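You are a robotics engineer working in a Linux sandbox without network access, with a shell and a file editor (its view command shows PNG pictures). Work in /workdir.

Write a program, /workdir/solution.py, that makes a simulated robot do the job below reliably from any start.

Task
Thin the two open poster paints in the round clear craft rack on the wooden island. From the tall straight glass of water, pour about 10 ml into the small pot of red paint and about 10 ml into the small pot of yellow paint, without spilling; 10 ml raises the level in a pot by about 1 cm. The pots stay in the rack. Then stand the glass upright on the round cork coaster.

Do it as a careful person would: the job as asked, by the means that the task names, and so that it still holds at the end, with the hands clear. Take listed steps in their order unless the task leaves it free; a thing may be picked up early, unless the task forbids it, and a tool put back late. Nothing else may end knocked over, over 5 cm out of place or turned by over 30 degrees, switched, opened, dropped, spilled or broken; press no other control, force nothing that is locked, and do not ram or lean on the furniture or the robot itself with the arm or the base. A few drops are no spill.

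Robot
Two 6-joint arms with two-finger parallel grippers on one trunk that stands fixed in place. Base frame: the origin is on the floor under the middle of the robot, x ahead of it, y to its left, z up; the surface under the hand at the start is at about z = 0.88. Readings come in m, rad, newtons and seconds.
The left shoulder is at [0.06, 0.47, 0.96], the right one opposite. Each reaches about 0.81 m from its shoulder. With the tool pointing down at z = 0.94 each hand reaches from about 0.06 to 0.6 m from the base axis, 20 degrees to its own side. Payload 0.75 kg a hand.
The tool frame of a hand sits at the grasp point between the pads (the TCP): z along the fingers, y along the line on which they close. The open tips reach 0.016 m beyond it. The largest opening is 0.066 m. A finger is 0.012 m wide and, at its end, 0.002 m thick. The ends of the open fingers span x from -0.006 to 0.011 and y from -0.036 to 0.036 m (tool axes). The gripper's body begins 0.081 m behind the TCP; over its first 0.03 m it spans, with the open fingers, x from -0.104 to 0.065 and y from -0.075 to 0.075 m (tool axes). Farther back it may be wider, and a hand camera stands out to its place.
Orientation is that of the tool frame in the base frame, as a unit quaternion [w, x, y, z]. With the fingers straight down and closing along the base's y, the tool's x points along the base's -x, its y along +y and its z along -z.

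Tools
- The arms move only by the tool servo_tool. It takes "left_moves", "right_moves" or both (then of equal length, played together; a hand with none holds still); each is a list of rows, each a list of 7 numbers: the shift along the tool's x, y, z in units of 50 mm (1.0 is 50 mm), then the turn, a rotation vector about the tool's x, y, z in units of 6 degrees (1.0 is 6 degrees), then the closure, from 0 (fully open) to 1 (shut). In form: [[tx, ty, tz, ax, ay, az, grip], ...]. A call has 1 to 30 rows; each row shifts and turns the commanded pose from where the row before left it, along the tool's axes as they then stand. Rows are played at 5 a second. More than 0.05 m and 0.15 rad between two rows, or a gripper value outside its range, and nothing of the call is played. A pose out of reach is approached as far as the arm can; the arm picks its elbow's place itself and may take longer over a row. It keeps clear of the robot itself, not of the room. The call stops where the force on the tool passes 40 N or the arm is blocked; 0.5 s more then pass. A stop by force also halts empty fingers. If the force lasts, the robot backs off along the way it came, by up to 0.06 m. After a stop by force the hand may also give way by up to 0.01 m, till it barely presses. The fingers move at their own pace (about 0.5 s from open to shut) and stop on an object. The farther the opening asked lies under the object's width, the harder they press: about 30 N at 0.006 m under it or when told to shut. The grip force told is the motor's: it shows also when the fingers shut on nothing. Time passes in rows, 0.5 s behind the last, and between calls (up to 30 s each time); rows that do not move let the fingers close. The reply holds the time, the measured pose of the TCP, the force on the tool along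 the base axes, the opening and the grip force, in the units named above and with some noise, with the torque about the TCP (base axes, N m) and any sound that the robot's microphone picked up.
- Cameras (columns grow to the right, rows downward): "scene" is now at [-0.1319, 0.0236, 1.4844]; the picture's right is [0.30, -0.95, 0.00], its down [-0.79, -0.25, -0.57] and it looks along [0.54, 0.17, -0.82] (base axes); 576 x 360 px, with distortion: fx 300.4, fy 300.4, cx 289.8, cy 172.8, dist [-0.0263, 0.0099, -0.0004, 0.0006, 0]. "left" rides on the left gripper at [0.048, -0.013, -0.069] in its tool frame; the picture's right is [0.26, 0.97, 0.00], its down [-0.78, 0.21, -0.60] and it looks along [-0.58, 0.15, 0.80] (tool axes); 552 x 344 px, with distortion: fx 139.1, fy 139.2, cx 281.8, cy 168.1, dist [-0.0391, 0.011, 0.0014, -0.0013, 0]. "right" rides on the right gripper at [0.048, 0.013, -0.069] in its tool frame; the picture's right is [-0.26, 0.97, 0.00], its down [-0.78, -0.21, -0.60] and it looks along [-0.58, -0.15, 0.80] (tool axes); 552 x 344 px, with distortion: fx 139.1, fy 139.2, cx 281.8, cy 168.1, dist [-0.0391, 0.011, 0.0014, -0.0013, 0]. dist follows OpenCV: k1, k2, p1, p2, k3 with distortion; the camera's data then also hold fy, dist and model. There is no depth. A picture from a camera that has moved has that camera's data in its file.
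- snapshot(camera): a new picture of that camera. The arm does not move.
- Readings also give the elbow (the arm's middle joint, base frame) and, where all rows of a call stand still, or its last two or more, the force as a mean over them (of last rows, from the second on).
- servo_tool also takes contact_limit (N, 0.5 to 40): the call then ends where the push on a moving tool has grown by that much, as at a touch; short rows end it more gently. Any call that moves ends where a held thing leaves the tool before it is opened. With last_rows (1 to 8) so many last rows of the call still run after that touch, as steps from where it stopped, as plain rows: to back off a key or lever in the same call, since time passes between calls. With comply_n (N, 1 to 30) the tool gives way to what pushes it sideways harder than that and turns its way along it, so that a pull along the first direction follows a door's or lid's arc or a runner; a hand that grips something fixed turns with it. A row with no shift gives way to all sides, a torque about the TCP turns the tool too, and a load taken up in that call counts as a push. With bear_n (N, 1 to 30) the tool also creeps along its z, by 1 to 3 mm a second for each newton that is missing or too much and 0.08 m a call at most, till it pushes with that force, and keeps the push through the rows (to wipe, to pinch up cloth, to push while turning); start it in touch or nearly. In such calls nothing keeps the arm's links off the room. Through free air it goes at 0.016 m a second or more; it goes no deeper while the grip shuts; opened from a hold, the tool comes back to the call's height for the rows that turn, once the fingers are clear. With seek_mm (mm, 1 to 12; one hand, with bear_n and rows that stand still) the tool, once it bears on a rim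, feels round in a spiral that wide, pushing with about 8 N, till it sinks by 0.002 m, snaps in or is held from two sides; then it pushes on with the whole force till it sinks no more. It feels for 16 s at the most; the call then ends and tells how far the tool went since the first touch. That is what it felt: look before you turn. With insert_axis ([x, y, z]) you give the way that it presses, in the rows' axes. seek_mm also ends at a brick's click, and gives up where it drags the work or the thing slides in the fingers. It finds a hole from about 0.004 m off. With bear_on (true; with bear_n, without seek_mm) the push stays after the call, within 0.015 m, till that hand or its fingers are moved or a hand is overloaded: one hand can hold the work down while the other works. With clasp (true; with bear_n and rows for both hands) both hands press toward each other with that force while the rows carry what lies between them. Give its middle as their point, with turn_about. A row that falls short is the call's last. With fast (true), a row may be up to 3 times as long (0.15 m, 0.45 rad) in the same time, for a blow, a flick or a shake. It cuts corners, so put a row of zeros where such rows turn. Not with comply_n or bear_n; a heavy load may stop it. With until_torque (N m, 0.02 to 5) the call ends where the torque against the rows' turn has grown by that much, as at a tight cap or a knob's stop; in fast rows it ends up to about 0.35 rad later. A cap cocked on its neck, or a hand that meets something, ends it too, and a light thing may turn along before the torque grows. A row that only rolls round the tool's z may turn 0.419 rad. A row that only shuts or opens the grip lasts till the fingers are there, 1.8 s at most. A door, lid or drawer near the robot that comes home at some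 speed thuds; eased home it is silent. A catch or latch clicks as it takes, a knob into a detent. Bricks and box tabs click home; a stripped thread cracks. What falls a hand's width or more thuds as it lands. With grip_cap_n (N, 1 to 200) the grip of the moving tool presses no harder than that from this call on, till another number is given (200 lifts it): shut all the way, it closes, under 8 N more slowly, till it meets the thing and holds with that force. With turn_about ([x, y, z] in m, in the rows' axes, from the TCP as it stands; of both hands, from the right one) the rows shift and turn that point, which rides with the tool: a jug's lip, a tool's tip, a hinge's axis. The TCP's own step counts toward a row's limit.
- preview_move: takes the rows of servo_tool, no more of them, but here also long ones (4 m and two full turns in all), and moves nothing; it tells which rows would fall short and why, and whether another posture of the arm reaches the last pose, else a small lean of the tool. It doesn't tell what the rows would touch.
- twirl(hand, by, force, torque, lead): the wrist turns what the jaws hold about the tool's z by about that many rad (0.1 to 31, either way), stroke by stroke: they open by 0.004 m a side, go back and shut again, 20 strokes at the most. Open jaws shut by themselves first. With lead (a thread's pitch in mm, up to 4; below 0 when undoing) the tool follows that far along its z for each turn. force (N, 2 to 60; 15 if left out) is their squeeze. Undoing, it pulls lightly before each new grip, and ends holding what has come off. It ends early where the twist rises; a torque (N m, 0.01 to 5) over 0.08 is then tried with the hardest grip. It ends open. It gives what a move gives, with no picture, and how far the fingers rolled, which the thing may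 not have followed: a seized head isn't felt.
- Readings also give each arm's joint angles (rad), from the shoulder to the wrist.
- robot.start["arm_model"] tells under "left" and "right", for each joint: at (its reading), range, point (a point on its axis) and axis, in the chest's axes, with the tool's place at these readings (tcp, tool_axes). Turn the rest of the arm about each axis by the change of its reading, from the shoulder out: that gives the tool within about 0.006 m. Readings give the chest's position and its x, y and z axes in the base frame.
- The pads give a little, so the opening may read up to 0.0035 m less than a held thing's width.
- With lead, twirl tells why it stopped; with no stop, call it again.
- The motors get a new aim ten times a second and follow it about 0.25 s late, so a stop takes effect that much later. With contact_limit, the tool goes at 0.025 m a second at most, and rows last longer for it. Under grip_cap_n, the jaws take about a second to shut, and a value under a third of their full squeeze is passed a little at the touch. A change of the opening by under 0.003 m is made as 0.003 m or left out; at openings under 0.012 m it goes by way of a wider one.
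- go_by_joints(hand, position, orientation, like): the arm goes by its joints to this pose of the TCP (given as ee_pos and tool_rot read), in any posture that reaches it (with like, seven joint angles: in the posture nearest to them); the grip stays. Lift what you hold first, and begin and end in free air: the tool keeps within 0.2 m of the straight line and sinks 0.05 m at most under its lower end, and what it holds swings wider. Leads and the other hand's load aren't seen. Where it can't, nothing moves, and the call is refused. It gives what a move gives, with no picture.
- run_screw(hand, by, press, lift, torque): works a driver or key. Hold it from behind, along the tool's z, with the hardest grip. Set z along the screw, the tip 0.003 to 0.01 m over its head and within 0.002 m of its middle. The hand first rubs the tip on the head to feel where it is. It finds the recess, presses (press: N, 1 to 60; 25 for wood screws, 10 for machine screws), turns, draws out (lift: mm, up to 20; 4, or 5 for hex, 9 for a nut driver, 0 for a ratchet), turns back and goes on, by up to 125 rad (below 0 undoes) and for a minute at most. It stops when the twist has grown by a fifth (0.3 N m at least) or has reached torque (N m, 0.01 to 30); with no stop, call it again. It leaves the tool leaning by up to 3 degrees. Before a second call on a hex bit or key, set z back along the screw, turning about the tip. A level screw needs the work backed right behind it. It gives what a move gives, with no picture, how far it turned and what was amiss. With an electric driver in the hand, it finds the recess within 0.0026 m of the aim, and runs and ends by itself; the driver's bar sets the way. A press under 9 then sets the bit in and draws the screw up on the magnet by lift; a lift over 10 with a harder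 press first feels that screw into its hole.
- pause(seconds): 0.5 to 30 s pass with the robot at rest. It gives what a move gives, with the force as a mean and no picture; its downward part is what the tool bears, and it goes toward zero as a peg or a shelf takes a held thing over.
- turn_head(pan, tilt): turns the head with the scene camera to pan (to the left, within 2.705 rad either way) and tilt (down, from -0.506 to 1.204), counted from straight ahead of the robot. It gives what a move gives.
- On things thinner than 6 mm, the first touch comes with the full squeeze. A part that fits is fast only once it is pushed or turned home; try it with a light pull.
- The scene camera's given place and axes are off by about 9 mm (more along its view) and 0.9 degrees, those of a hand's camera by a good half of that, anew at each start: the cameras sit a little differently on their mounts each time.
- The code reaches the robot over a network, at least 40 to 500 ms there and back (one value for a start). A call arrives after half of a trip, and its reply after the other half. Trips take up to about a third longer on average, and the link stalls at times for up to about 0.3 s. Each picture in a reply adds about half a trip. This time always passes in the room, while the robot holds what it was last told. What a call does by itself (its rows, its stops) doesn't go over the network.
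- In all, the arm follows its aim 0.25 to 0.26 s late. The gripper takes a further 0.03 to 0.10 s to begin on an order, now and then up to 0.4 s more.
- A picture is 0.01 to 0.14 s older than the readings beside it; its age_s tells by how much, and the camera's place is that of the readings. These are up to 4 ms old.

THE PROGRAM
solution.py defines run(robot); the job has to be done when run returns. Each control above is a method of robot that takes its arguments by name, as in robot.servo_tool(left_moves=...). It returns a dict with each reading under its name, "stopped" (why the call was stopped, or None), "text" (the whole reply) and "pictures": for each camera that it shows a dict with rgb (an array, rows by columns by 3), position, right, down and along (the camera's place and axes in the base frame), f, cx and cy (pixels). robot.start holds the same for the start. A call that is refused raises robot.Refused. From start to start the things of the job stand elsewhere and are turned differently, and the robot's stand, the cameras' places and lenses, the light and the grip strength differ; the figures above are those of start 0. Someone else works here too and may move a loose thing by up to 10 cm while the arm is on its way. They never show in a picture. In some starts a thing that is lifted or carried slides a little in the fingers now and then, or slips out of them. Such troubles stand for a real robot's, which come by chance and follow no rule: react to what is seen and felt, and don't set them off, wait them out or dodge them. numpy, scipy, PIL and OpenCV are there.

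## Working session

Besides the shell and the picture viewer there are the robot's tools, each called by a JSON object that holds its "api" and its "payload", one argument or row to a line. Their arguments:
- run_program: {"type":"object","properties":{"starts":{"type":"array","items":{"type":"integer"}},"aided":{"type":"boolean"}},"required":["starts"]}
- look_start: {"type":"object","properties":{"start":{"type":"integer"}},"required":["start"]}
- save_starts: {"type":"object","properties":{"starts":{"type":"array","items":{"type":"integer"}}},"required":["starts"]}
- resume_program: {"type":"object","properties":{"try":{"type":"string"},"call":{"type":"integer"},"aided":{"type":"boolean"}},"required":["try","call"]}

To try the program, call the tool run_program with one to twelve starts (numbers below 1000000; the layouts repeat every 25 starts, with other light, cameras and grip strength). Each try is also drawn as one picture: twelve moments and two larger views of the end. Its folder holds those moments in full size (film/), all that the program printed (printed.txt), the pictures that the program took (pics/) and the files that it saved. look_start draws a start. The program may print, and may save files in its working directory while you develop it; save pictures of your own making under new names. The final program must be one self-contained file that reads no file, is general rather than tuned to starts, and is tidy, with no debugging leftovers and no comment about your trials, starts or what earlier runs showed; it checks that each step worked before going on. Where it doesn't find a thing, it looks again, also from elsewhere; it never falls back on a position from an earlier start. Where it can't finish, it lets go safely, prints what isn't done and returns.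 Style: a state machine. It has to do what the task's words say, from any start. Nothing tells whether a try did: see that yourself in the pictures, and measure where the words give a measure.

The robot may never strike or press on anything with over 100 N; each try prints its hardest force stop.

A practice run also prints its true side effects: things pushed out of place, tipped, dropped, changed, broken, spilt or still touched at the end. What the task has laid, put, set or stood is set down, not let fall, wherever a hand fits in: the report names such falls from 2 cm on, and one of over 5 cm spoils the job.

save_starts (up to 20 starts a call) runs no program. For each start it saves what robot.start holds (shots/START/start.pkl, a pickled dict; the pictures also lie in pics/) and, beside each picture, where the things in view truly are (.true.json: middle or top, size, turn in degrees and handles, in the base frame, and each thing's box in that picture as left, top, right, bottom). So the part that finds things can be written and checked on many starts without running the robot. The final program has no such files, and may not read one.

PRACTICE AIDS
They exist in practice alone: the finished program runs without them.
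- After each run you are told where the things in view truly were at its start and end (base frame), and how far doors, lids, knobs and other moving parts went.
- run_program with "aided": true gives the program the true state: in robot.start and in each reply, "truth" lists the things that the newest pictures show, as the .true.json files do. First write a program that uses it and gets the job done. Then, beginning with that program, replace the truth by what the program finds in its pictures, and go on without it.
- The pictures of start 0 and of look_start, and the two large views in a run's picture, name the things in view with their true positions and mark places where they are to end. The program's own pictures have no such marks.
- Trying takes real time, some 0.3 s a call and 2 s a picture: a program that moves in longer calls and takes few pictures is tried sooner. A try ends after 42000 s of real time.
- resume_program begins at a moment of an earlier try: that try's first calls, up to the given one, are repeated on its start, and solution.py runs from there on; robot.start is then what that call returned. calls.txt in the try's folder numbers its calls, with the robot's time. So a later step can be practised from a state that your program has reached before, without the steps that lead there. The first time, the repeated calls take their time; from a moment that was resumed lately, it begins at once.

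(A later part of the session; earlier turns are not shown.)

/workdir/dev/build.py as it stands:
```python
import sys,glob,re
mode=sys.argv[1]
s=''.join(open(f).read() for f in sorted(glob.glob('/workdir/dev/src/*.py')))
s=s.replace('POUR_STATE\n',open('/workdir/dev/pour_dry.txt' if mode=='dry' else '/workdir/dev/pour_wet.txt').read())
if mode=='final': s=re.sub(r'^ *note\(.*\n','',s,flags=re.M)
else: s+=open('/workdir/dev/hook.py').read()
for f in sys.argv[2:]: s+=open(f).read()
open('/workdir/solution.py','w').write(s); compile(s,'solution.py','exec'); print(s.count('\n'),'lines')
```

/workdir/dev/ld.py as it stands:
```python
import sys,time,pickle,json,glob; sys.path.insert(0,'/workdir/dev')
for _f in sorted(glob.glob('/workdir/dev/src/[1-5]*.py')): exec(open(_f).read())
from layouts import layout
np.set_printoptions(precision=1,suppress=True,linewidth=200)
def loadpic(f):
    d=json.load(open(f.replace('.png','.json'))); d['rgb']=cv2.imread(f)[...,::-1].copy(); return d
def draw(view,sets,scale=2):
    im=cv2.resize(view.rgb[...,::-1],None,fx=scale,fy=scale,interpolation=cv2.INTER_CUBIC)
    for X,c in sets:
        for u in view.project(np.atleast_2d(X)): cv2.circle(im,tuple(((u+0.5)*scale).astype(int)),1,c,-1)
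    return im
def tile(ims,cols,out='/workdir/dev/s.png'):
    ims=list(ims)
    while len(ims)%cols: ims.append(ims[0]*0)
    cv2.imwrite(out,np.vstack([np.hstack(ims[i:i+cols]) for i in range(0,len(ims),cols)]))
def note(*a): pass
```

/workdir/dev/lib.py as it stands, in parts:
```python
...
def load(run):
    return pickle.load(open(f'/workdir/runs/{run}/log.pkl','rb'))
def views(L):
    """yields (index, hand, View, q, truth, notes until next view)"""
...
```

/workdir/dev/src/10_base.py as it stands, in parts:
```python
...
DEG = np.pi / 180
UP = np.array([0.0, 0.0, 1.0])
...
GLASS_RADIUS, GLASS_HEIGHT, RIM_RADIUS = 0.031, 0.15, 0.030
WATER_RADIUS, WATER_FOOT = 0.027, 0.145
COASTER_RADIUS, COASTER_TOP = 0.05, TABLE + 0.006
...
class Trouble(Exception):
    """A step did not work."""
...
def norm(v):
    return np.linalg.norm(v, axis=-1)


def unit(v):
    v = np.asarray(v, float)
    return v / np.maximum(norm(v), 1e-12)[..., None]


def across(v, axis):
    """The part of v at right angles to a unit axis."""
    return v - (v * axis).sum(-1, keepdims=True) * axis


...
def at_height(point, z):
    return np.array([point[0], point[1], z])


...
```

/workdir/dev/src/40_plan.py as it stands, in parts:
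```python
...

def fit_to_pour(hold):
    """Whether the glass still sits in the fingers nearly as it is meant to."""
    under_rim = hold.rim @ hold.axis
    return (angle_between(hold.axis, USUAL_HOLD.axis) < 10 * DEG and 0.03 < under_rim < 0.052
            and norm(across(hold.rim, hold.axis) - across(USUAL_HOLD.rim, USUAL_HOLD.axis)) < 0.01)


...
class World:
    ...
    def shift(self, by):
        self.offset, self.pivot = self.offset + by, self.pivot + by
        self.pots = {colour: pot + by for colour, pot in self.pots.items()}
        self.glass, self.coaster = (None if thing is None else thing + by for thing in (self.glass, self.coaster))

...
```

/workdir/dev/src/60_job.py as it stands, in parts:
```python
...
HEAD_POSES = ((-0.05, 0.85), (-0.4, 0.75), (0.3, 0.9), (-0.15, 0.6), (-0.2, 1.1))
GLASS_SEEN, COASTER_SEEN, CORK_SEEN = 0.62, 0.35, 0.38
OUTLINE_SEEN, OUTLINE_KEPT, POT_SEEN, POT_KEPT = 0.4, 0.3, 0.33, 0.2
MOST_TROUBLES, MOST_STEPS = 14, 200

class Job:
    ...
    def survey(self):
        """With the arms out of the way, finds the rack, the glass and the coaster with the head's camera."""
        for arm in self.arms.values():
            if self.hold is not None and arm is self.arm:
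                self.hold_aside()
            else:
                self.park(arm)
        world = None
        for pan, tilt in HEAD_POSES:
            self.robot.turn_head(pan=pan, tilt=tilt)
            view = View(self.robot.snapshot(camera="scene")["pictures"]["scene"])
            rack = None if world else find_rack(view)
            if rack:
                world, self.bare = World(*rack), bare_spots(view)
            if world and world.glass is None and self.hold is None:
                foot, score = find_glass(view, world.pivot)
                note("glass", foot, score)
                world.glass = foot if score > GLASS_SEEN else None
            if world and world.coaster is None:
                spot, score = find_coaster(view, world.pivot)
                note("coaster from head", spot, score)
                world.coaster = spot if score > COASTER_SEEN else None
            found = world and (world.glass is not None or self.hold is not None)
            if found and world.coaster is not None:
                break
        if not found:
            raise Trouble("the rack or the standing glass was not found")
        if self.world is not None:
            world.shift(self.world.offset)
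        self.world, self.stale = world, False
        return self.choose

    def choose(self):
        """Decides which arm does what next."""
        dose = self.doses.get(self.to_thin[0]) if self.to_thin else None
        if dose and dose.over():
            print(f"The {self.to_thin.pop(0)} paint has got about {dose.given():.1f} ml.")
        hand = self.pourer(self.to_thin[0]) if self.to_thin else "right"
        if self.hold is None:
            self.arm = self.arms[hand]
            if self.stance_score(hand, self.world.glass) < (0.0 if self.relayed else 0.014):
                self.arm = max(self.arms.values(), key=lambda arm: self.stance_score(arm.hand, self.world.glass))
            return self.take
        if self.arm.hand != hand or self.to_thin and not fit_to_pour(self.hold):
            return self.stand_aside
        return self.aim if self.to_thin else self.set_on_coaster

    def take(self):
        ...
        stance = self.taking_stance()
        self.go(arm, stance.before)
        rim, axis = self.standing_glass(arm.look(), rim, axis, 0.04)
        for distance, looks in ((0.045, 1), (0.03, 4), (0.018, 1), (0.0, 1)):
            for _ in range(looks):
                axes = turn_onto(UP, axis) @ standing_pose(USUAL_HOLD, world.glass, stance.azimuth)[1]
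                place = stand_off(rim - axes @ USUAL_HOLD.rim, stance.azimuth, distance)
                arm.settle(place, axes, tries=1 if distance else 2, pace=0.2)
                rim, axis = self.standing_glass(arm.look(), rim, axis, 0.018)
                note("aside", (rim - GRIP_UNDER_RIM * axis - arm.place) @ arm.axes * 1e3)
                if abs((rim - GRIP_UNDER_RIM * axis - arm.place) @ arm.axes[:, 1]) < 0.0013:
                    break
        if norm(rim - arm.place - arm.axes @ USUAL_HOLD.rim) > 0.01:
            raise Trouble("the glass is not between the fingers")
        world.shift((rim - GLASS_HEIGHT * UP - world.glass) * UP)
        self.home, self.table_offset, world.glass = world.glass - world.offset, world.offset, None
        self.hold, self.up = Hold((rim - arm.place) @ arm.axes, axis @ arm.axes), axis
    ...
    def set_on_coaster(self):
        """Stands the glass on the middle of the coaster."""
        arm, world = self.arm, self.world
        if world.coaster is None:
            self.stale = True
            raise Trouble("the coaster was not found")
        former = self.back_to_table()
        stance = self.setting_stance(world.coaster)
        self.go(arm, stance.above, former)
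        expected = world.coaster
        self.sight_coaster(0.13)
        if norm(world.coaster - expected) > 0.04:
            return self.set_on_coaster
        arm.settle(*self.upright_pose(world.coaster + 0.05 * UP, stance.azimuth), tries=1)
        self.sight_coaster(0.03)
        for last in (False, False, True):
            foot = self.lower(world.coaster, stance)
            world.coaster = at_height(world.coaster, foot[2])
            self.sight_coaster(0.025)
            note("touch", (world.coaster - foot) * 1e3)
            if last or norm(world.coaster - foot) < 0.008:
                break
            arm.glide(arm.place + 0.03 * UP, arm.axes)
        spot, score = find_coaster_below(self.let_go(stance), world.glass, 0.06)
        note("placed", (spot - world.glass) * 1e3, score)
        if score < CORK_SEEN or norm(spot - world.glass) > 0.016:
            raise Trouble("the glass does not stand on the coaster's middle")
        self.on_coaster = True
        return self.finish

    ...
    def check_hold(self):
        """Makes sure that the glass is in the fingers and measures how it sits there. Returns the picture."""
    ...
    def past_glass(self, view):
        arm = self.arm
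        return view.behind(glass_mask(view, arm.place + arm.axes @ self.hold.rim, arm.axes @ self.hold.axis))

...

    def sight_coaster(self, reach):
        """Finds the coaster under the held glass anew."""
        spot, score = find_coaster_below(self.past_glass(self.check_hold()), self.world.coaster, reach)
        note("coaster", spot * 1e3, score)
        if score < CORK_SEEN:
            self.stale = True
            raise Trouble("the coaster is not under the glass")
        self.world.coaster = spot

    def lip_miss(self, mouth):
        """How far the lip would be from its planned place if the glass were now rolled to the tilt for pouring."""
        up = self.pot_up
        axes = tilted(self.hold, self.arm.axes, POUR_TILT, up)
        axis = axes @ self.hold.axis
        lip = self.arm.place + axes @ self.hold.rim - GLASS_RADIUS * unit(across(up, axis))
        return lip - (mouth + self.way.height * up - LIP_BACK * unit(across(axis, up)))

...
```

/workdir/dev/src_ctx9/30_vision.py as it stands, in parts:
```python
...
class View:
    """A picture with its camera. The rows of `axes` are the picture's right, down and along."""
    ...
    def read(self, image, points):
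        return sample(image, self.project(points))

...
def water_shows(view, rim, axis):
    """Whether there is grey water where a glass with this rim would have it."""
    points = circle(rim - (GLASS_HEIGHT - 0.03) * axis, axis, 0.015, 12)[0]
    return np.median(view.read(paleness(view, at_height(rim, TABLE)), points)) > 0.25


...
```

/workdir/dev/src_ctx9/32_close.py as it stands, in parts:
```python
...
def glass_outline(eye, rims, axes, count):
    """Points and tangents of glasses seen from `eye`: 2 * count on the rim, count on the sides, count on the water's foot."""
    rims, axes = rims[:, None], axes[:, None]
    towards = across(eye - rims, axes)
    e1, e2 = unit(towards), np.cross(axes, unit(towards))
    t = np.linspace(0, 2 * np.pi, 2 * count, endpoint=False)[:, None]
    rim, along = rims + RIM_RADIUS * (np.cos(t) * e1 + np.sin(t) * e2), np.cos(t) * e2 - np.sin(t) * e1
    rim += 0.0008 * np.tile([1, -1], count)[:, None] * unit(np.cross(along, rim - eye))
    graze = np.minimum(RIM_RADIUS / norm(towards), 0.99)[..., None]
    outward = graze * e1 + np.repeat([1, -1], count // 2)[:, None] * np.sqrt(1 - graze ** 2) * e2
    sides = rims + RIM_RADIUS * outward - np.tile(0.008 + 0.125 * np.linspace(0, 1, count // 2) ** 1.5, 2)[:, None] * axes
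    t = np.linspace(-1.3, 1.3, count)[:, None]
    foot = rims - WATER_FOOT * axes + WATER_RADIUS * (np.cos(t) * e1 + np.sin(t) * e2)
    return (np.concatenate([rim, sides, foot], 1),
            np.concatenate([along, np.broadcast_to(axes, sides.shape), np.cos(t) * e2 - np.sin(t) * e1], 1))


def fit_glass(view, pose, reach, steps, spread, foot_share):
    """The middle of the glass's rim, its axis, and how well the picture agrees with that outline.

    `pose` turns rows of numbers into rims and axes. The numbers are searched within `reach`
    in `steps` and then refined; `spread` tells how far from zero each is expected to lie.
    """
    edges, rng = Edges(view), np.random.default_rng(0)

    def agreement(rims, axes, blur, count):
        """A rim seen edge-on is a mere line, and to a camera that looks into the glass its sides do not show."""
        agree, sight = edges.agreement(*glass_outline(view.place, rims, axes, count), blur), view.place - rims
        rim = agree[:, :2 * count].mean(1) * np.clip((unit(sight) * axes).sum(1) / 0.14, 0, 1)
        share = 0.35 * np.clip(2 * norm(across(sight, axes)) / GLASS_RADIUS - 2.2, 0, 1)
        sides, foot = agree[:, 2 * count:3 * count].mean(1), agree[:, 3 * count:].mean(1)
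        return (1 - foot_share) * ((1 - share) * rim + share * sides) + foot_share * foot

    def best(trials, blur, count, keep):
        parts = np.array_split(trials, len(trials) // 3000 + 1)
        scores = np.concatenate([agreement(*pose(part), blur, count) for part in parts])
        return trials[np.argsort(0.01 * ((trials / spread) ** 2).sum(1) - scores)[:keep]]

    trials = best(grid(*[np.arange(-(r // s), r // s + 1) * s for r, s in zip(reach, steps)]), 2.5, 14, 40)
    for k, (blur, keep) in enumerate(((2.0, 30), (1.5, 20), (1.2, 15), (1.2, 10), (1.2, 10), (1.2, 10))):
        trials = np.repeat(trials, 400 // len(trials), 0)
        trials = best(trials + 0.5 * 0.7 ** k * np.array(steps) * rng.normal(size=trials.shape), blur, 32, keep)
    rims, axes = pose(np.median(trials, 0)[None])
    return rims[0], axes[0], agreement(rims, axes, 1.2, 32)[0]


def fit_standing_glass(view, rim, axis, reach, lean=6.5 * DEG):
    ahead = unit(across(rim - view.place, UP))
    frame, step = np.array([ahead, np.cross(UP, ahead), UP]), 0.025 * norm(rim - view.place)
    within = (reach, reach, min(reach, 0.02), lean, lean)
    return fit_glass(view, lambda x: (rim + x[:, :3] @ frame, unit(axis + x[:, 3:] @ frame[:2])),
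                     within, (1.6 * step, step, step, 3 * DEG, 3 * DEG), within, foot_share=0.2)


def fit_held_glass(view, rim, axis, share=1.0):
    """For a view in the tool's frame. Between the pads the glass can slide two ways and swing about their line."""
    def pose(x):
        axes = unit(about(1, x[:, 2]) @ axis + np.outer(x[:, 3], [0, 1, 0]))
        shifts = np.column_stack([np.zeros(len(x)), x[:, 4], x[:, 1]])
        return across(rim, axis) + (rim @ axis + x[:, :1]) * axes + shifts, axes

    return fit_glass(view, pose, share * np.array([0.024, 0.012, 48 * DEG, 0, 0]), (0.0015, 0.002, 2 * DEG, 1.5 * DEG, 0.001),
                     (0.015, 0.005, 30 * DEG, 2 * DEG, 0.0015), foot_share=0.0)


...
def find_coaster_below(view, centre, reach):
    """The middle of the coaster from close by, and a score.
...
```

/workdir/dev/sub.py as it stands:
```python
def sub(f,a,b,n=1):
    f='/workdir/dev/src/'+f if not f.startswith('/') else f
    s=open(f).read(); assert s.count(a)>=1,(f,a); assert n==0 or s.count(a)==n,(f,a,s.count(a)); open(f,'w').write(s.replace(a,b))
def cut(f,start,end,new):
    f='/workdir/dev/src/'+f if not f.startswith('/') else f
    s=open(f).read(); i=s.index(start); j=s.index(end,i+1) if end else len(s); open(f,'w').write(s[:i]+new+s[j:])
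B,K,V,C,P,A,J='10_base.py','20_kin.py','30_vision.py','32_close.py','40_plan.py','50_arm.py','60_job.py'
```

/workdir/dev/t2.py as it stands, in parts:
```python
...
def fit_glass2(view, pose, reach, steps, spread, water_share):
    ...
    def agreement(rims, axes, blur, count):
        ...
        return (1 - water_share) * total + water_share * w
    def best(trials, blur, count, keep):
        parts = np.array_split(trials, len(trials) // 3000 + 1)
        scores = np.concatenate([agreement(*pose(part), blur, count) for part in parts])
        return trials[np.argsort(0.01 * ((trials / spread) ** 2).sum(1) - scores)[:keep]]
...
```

```bash
cd /workdir/dev && export OMP_NUM_THREADS=1 OPENBLAS_NUM_THREADS=1; cat > e2.py <<'EOF'
exec(open('sub.py').read())
sub(B,"WATER_RADIUS, WATER_FOOT = 0.027, 0.145","WATER_RADIUS, WATER_UNDER_RIM = 0.028, (0.086, 0.122)")
sub(C,"2 * count on the rim, count on the sides, count on the water's foot.","2 * count on the rim, then count on the sides.")
cut(C,"    t = np.linspace(-1.3, 1.3, count)[:, None]\n","def fit_glass(",'''    return np.concatenate([rim, sides], 1), np.concatenate([along, np.broadcast_to(axes, sides.shape)], 1)


''')
sub(C,"def fit_glass(view, pose, reach, steps, spread, foot_share):","def fit_glass(view, pose, reach, steps, spread, water_share):")
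sub(C,'''    in `steps` and then refined; `spread` tells how far from zero each is expected to lie.
''','''    in `steps` and then refined; `spread` tells how far from zero each is expected to lie.
    In an upright glass the water's surface, at whatever level fits best, counts with `water_share`.
''')
cut(C,"        agree, sight = edges.agreement(*glass_outline(","    def best(trials",'''        points, tangents = glass_outline(view.place, rims, axes, count)
        agree, sight = edges.agreement(points, tangents, blur), view.place - rims
        rim = agree[:, :2 * count].mean(1) * np.clip((unit(sight) * axes).sum(1) / 0.14, 0, 1)
        share = 0.35 * np.clip(2 * norm(across(sight, axes)) / GLASS_RADIUS - 2.2, 0, 1)
        scores = (1 - water_share) * ((1 - share) * rim + share * agree[:, 2 * count:].mean(1))
        if water_share:
            likely, on_rim = np.argsort(-scores)[:400, None], np.arange(0, 2 * count, 2)
            surface = rims[likely] + (points[likely, on_rim] - rims[likely]) * WATER_RADIUS / RIM_RADIUS
            levels = [edges.agreement(surface - depth * axes[likely], tangents[likely, on_rim], blur).mean(1)
                      for depth in np.arange(*WATER_UNDER_RIM, 0.003 * blur)]
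            scores[likely[:, 0]] += water_share * np.max(levels, 0)
        return scores

''')
sub(C,"foot_share=0.2)","water_share=0.25)")
sub(C,"foot_share=0.0)","water_share=0.0)")
EOF
python e2.py && cat > t3.py <<'EOF'
exec(open('/workdir/dev/lib.py').read())
import multiprocessing as mp, os
if not os.path.exists('sights.pkl'):
    S=[]
    for r in sorted(sum((glob.glob('/workdir/runs/%s*/log.pkl'%p) for p in ('022','024','025')),[])):
        run=r.split('/')[-2]; L=load(run); A=views(L)
        for k,(i,h,v,q,tr,notes) in enumerate(A):
            for n in notes:
                if n[0]=='sight':
                    nx=[m for a in A[k+1:k+4] for m in a[5] if m[0]=='rim']
                    if nx: S.append(dict(run=run,i=i,pic=v.picture,place=v.place,axes=v.axes,n=n,nx=np.array(nx[min(1,len(nx)-1)][1])*1e-3))
    pickle.dump(S,open('sights.pkl','wb'))
S=pickle.load(open('sights.pkl','rb'))
def one(f):
    v=View(f['pic'],f['place'],f['axes']); g=at_height(f['nx'],1.03)+[0.02,-0.02,0]
    t=time.time(); rim,a,s=fit_standing_glass(v,g,UP,0.06); t=time.time()-t
    r2,a2,s2=fit_standing_glass(v,g+[0.03,-0.11,0],UP,0.06)
    return f['run'],f['i'],(rim-f['nx'])*1e3,a[:2]/DEG,s,f['n'][3],water_shows(v,rim,a),s2,water_shows(v,r2,a2),t
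with mp.Pool(2) as pool: res=pool.map(one,S,1)
for r in res:
    if norm(r[2])>16 or r[4]<0.5 or not r[6] or r[8]: print(r[0],r[1],r[2],r[3],'%.2f old %.2f'%(r[4],r[5]),r[6],'false %.2f'%r[7],r[8])
print(len(res),'score min %.2f med %.2f false max %.2f med %.2f t %.1f'%(min(r[4] for r in res),np.median([r[4] for r in res]),max(r[7] for r in res),np.median([r[7] for r in res]),np.mean([r[9] for r in res])),np.std([r[2] for r in res],0),np.mean([r[2] for r in res],0))
EOF
python t3.py
```

```text
022_start1 497 [-2.4  6.8  1.3] [-2.6 -3.6] 0.64 old 0.63 True false 0.22 True
022_start1 600 [-0.3  4.   5.6] [-2.3 -1.9] 0.58 old 0.58 True false 0.23 True
022_start24 24 [12.7 12.6  1.3] [-5.4 -1.4] 0.61 old 0.64 True false 0.26 False
022_start24 397 [-13.8  14.2  -3.6] [-0.7 -3.6] 0.53 old 0.57 True false 0.36 True
022_start7 36 [-8.9 18.2  8.2] [-0.3 -4.8] 0.55 old 0.55 True false 0.26 True
022_start7 157 [ 13.3  17.1 -13.1] [-1.9 -2.1] 0.58 old 0.64 True false 0.14 False
022_start7 355 [-13.   14.3   6. ] [ 1.9 -4.9] 0.54 old 0.55 True false 0.29 False
022_start7 379 [-12.3  13.3   7. ] [ 2.1 -4.7] 0.54 old 0.55 True false 0.29 False
022_start7 456 [-13.3  11.1   6.6] [ 4.7 -4.4] 0.58 old 0.58 True false 0.37 False
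022_start8 24 [-20.6  20.2  -5.2] [ 6.5 -1.3] 0.51 old 0.59 True false 0.17 True
022_start8 466 [-9.8 36.1 -5.6] [-1.7 -7.3] 0.57 old 0.58 True false 0.20 True
022_start8 490 [-9.8 34.1 -3.6] [-1.7 -6.9] 0.58 old 0.58 True false 0.20 True
024_start100 24 [13.   1.5 10.2] [-4.3  1.7] 0.62 old 0.68 True false 0.21 False
024_start100 270 [-10.1   0.8  -8.8] [ 5.  -0.4] 0.58 old 0.60 True false 0.28 True
024_start102 24 [10.1 -1.5 21.3] [-0.6  3.3] 0.62 old 0.63 True false 0.28 False
024_start103 24 [ 7.7 -6.4  6.6] [-3.2 -3.8] 0.70 old 0.69 True false 0.33 True
024_start103 141 [-15.9  -4.1  -5.2] [ 0.5 -0.6] 0.55 old 0.61 True false 0.16 False
024_start103 407 [ 1.8 -5.1  5.6] [-2.1 -3.6] 0.60 old 0.61 True false 0.28 True
024_start105 26 [-3.9  4.9 -3.3] [-0.3 -0.3] 0.63 old 0.65 True false 0.19 True
024_start105 242 [-14.5  11.2   3.8] [-0.2 -3.5] 0.55 old 0.56 True false 0.30 False
024_start106 24 [ 7.8  2.3 -1.3] [-3.8 -3.4] 0.57 old 0.60 True false 0.31 True
024_start109 24 [ 4.2 -3.9  2.3] [-0.8  1.3] 0.49 old 0.46 True false 0.22 True
024_start111 24 [ 16.8 -26.4  10.4] [-0.4  0.3] 0.58 old 0.59 True false 0.33 False
024_start113 127 [28.7  9.5 11.3] [-5.1  2.3] 0.61 old 0.66 True false 0.19 False
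024_start113 355 [41.9 24.3  8.7] [-5.2  1.4] 0.60 old 0.64 True false 0.18 False
024_start113 590 [-5.7  6.   4.1] [-1.  -2.6] 0.65 old 0.63 True false 0.22 True
024_start115 24 [-3.8 15.3 10.5] [ 0.6 -3.2] 0.55 old 0.56 True false 0.33 True
024_start115 138 [13.2  6.   7.8] [-4. -0.] 0.58 old 0.62 True false 0.18 False
024_start115 865 [-8.7 11.3  8.8] [ 1.4 -3.9] 0.50 old 0.50 True false 0.21 False
024_start116 133 [21.2  4.3 -2. ] [-1.5  2.7] 0.54 old 0.58 True false 0.28 False
024_start116 357 [-10.5   7.4   5.3] [ 2.9 -2.6] 0.48 old 0.48 True false 0.19 True
025_start103 20 [ 5.1 -9.5  7.9] [-2.5 -3.8] 0.67 old 0.66 True false 0.40 True
025_start107 28 [-7.1 14.2  3. ] [ 2.5 -5.8] 0.58 old 0.58 True false 0.31 True
025_start111 22 [ 15.1 -10.    3.2] [ 0.6 -0.2] 0.58 old 0.60 True false 0.27 False
025_start112 22 [0.6 4.  1. ] [-0.9 -1.7] 0.68 old 0.75 True false 0.14 True
025_start119 20 [-5.5  1.1  2.6] [ 0.1 -2.1] 0.57 old 0.57 True false 0.20 True
59 score min 0.48 med 0.58 false max 0.40 med 0.23 t 1.1 [11.6 10.3  6.4] [-1.   5.2  2.3]
```

```bash
cd /workdir/dev && cat > e3.py <<'EOF'
exec(open('sub.py').read())
cut(J,"GLASS_SEEN, COASTER_SEEN","MOST_TROUBLES, MOST_STEPS",'''
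# Least scores for a thing to count as seen, and as kept in sight where it is known to be.
GLASS_SEEN, GLASS_KEPT, COASTER_SEEN, CORK_SEEN, CORK_KEPT = 0.62, 0.42, 0.35, 0.38, 0.28
OUTLINE_SEEN, OUTLINE_KEPT, POT_SEEN, POT_KEPT = 0.42, 0.3, 0.33, 0.2
''')
sub(J,'''        world = None
        for pan, tilt in HEAD_POSES:''','''        world, former = None, self.world
        for pan, tilt in HEAD_POSES:''')
sub(J,'''                world.glass = foot if score > GLASS_SEEN else None
''','''                known = former and former.glass is not None and norm(foot + former.offset - former.glass) < 0.06
                world.glass = foot if score > (GLASS_KEPT if known else GLASS_SEEN) else None
''')
sub(J,'''        if self.world is not None:
            world.shift(self.world.offset)
''','''        if former:
            world.shift(former.offset)
            world.coaster = former.coaster if world.coaster is None else world.coaster
''')
sub(J,'''        if self.arm.hand != hand or self.to_thin and not fit_to_pour(self.hold):''','''        if self.arm.hand != hand or not (fit_to_pour if self.to_thin else fit_to_carry)(self.hold):''')
sub(P,'''def fit_to_pour(hold):''','''def fit_to_carry(hold):
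    return hold.rim @ hold.axis > 0.02


def fit_to_pour(hold):''')
sub(J,"rim, axis, 0.018)","rim, axis, 0.025 if distance > 0.04 else 0.018)")
sub(J,"            self.sight_coaster(0.025)\n","            self.sight_coaster(0.025, trust=0.55)\n")
cut(J,"    def sight_coaster(self, reach):","    def lip_miss(",'''    def sight_coaster(self, reach, trust=0.0):
        """Finds the coaster under the held glass anew. Its place is kept as it was if the score is under `trust`."""
        expected = self.world.coaster
        spot, score = find_coaster_below(self.past_glass(self.check_hold()), expected, reach)
        note("coaster", spot * 1e3, score)
        if score < (CORK_KEPT if norm(spot - expected) < 0.03 else CORK_SEEN):
            self.stale = True
            raise Trouble("the coaster is not under the glass")
        self.world.coaster = spot if score > trust else expected

''')
EOF
python e3.py && grep -n "coaster" src/60_job.py | head -40; grep -h " coaster \[" ../runs/02[245]*/say.txt | awk '{print $NF}' | sort -n | head -20 | tr '\n' ' '
```

```text
15:    second pot, then choose -> set_on_coaster -> finish
29:        self.stale = self.doubtful = self.on_coaster = False
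48:        """With the arms out of the way, finds the rack, the glass and the coaster with the head's camera."""
66:            if world and world.coaster is None:
67:                spot, score = find_coaster(view, world.pivot)
68:                note("coaster from head", spot, score)
69:                world.coaster = spot if score > COASTER_SEEN else None
71:            if found and world.coaster is not None:
77:            world.coaster = former.coaster if world.coaster is None else world.coaster
94:        return self.aim if self.to_thin else self.set_on_coaster
119:        self.on_coaster = self.relayed = False
175:    def set_on_coaster(self):
176:        """Stands the glass on the middle of the coaster."""
178:        if world.coaster is None:
180:            raise Trouble("the coaster was not found")
182:        stance = self.setting_stance(world.coaster)
184:        expected = world.coaster
185:        self.sight_coaster(0.13)
186:        if norm(world.coaster - expected) > 0.04:
187:            return self.set_on_coaster
188:        arm.settle(*self.upright_pose(world.coaster + 0.05 * UP, stance.azimuth), tries=1)
189:        self.sight_coaster(0.03)
191:            foot = self.lower(world.coaster, stance)
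192:            world.coaster = at_height(world.coaster, foot[2])
193:            self.sight_coaster(0.025, trust=0.55)
194:            note("touch", (world.coaster - foot) * 1e3)
195:            if last or norm(world.coaster - foot) < 0.008:
198:        spot, score = find_coaster_below(self.let_go(stance), world.glass, 0.06)
201:            raise Trouble("the glass does not stand on the coaster's middle")
202:        self.on_coaster = True
238:        undone += [] if self.on_coaster else ["the glass is not on the coaster"]
239:        print("Not done: " + "; ".join(undone) if undone else "Both paints are thinned and the glass is on the coaster.")
244:        """The hand that pours into a pot: the right one, which also reaches the coaster, unless the left does far better."""
284:        if world.coaster is not None:
285:            clear &= norm((spots - world.coaster)[:, :2]) > COASTER_RADIUS + 0.06
385:    def sight_coaster(self, reach, trust=0.0):
386:        """Finds the coaster under the held glass anew. Its place is kept as it was if the score is under `trust`."""
387:        expected = self.world.coaster
388:        spot, score = find_coaster_below(self.past_glass(self.check_hold()), expected, reach)
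389:        note("coaster", spot * 1e3, score)
0.336 0.34 0.384 0.394 0.498 0.531 0.533 0.534 0.542 0.543 0.567 0.576 0.589 0.589 0.603 0.605 0.613 0.617 0.618 0.625 
```

```bash
cd /workdir/dev && python - <<'EOF'
exec(open('sub.py').read())
sub(J,'''        if not found:
''','''        if not found:
            self.troubles += 3
''')
EOF
python build.py wet
```

```text
1692 lines
```

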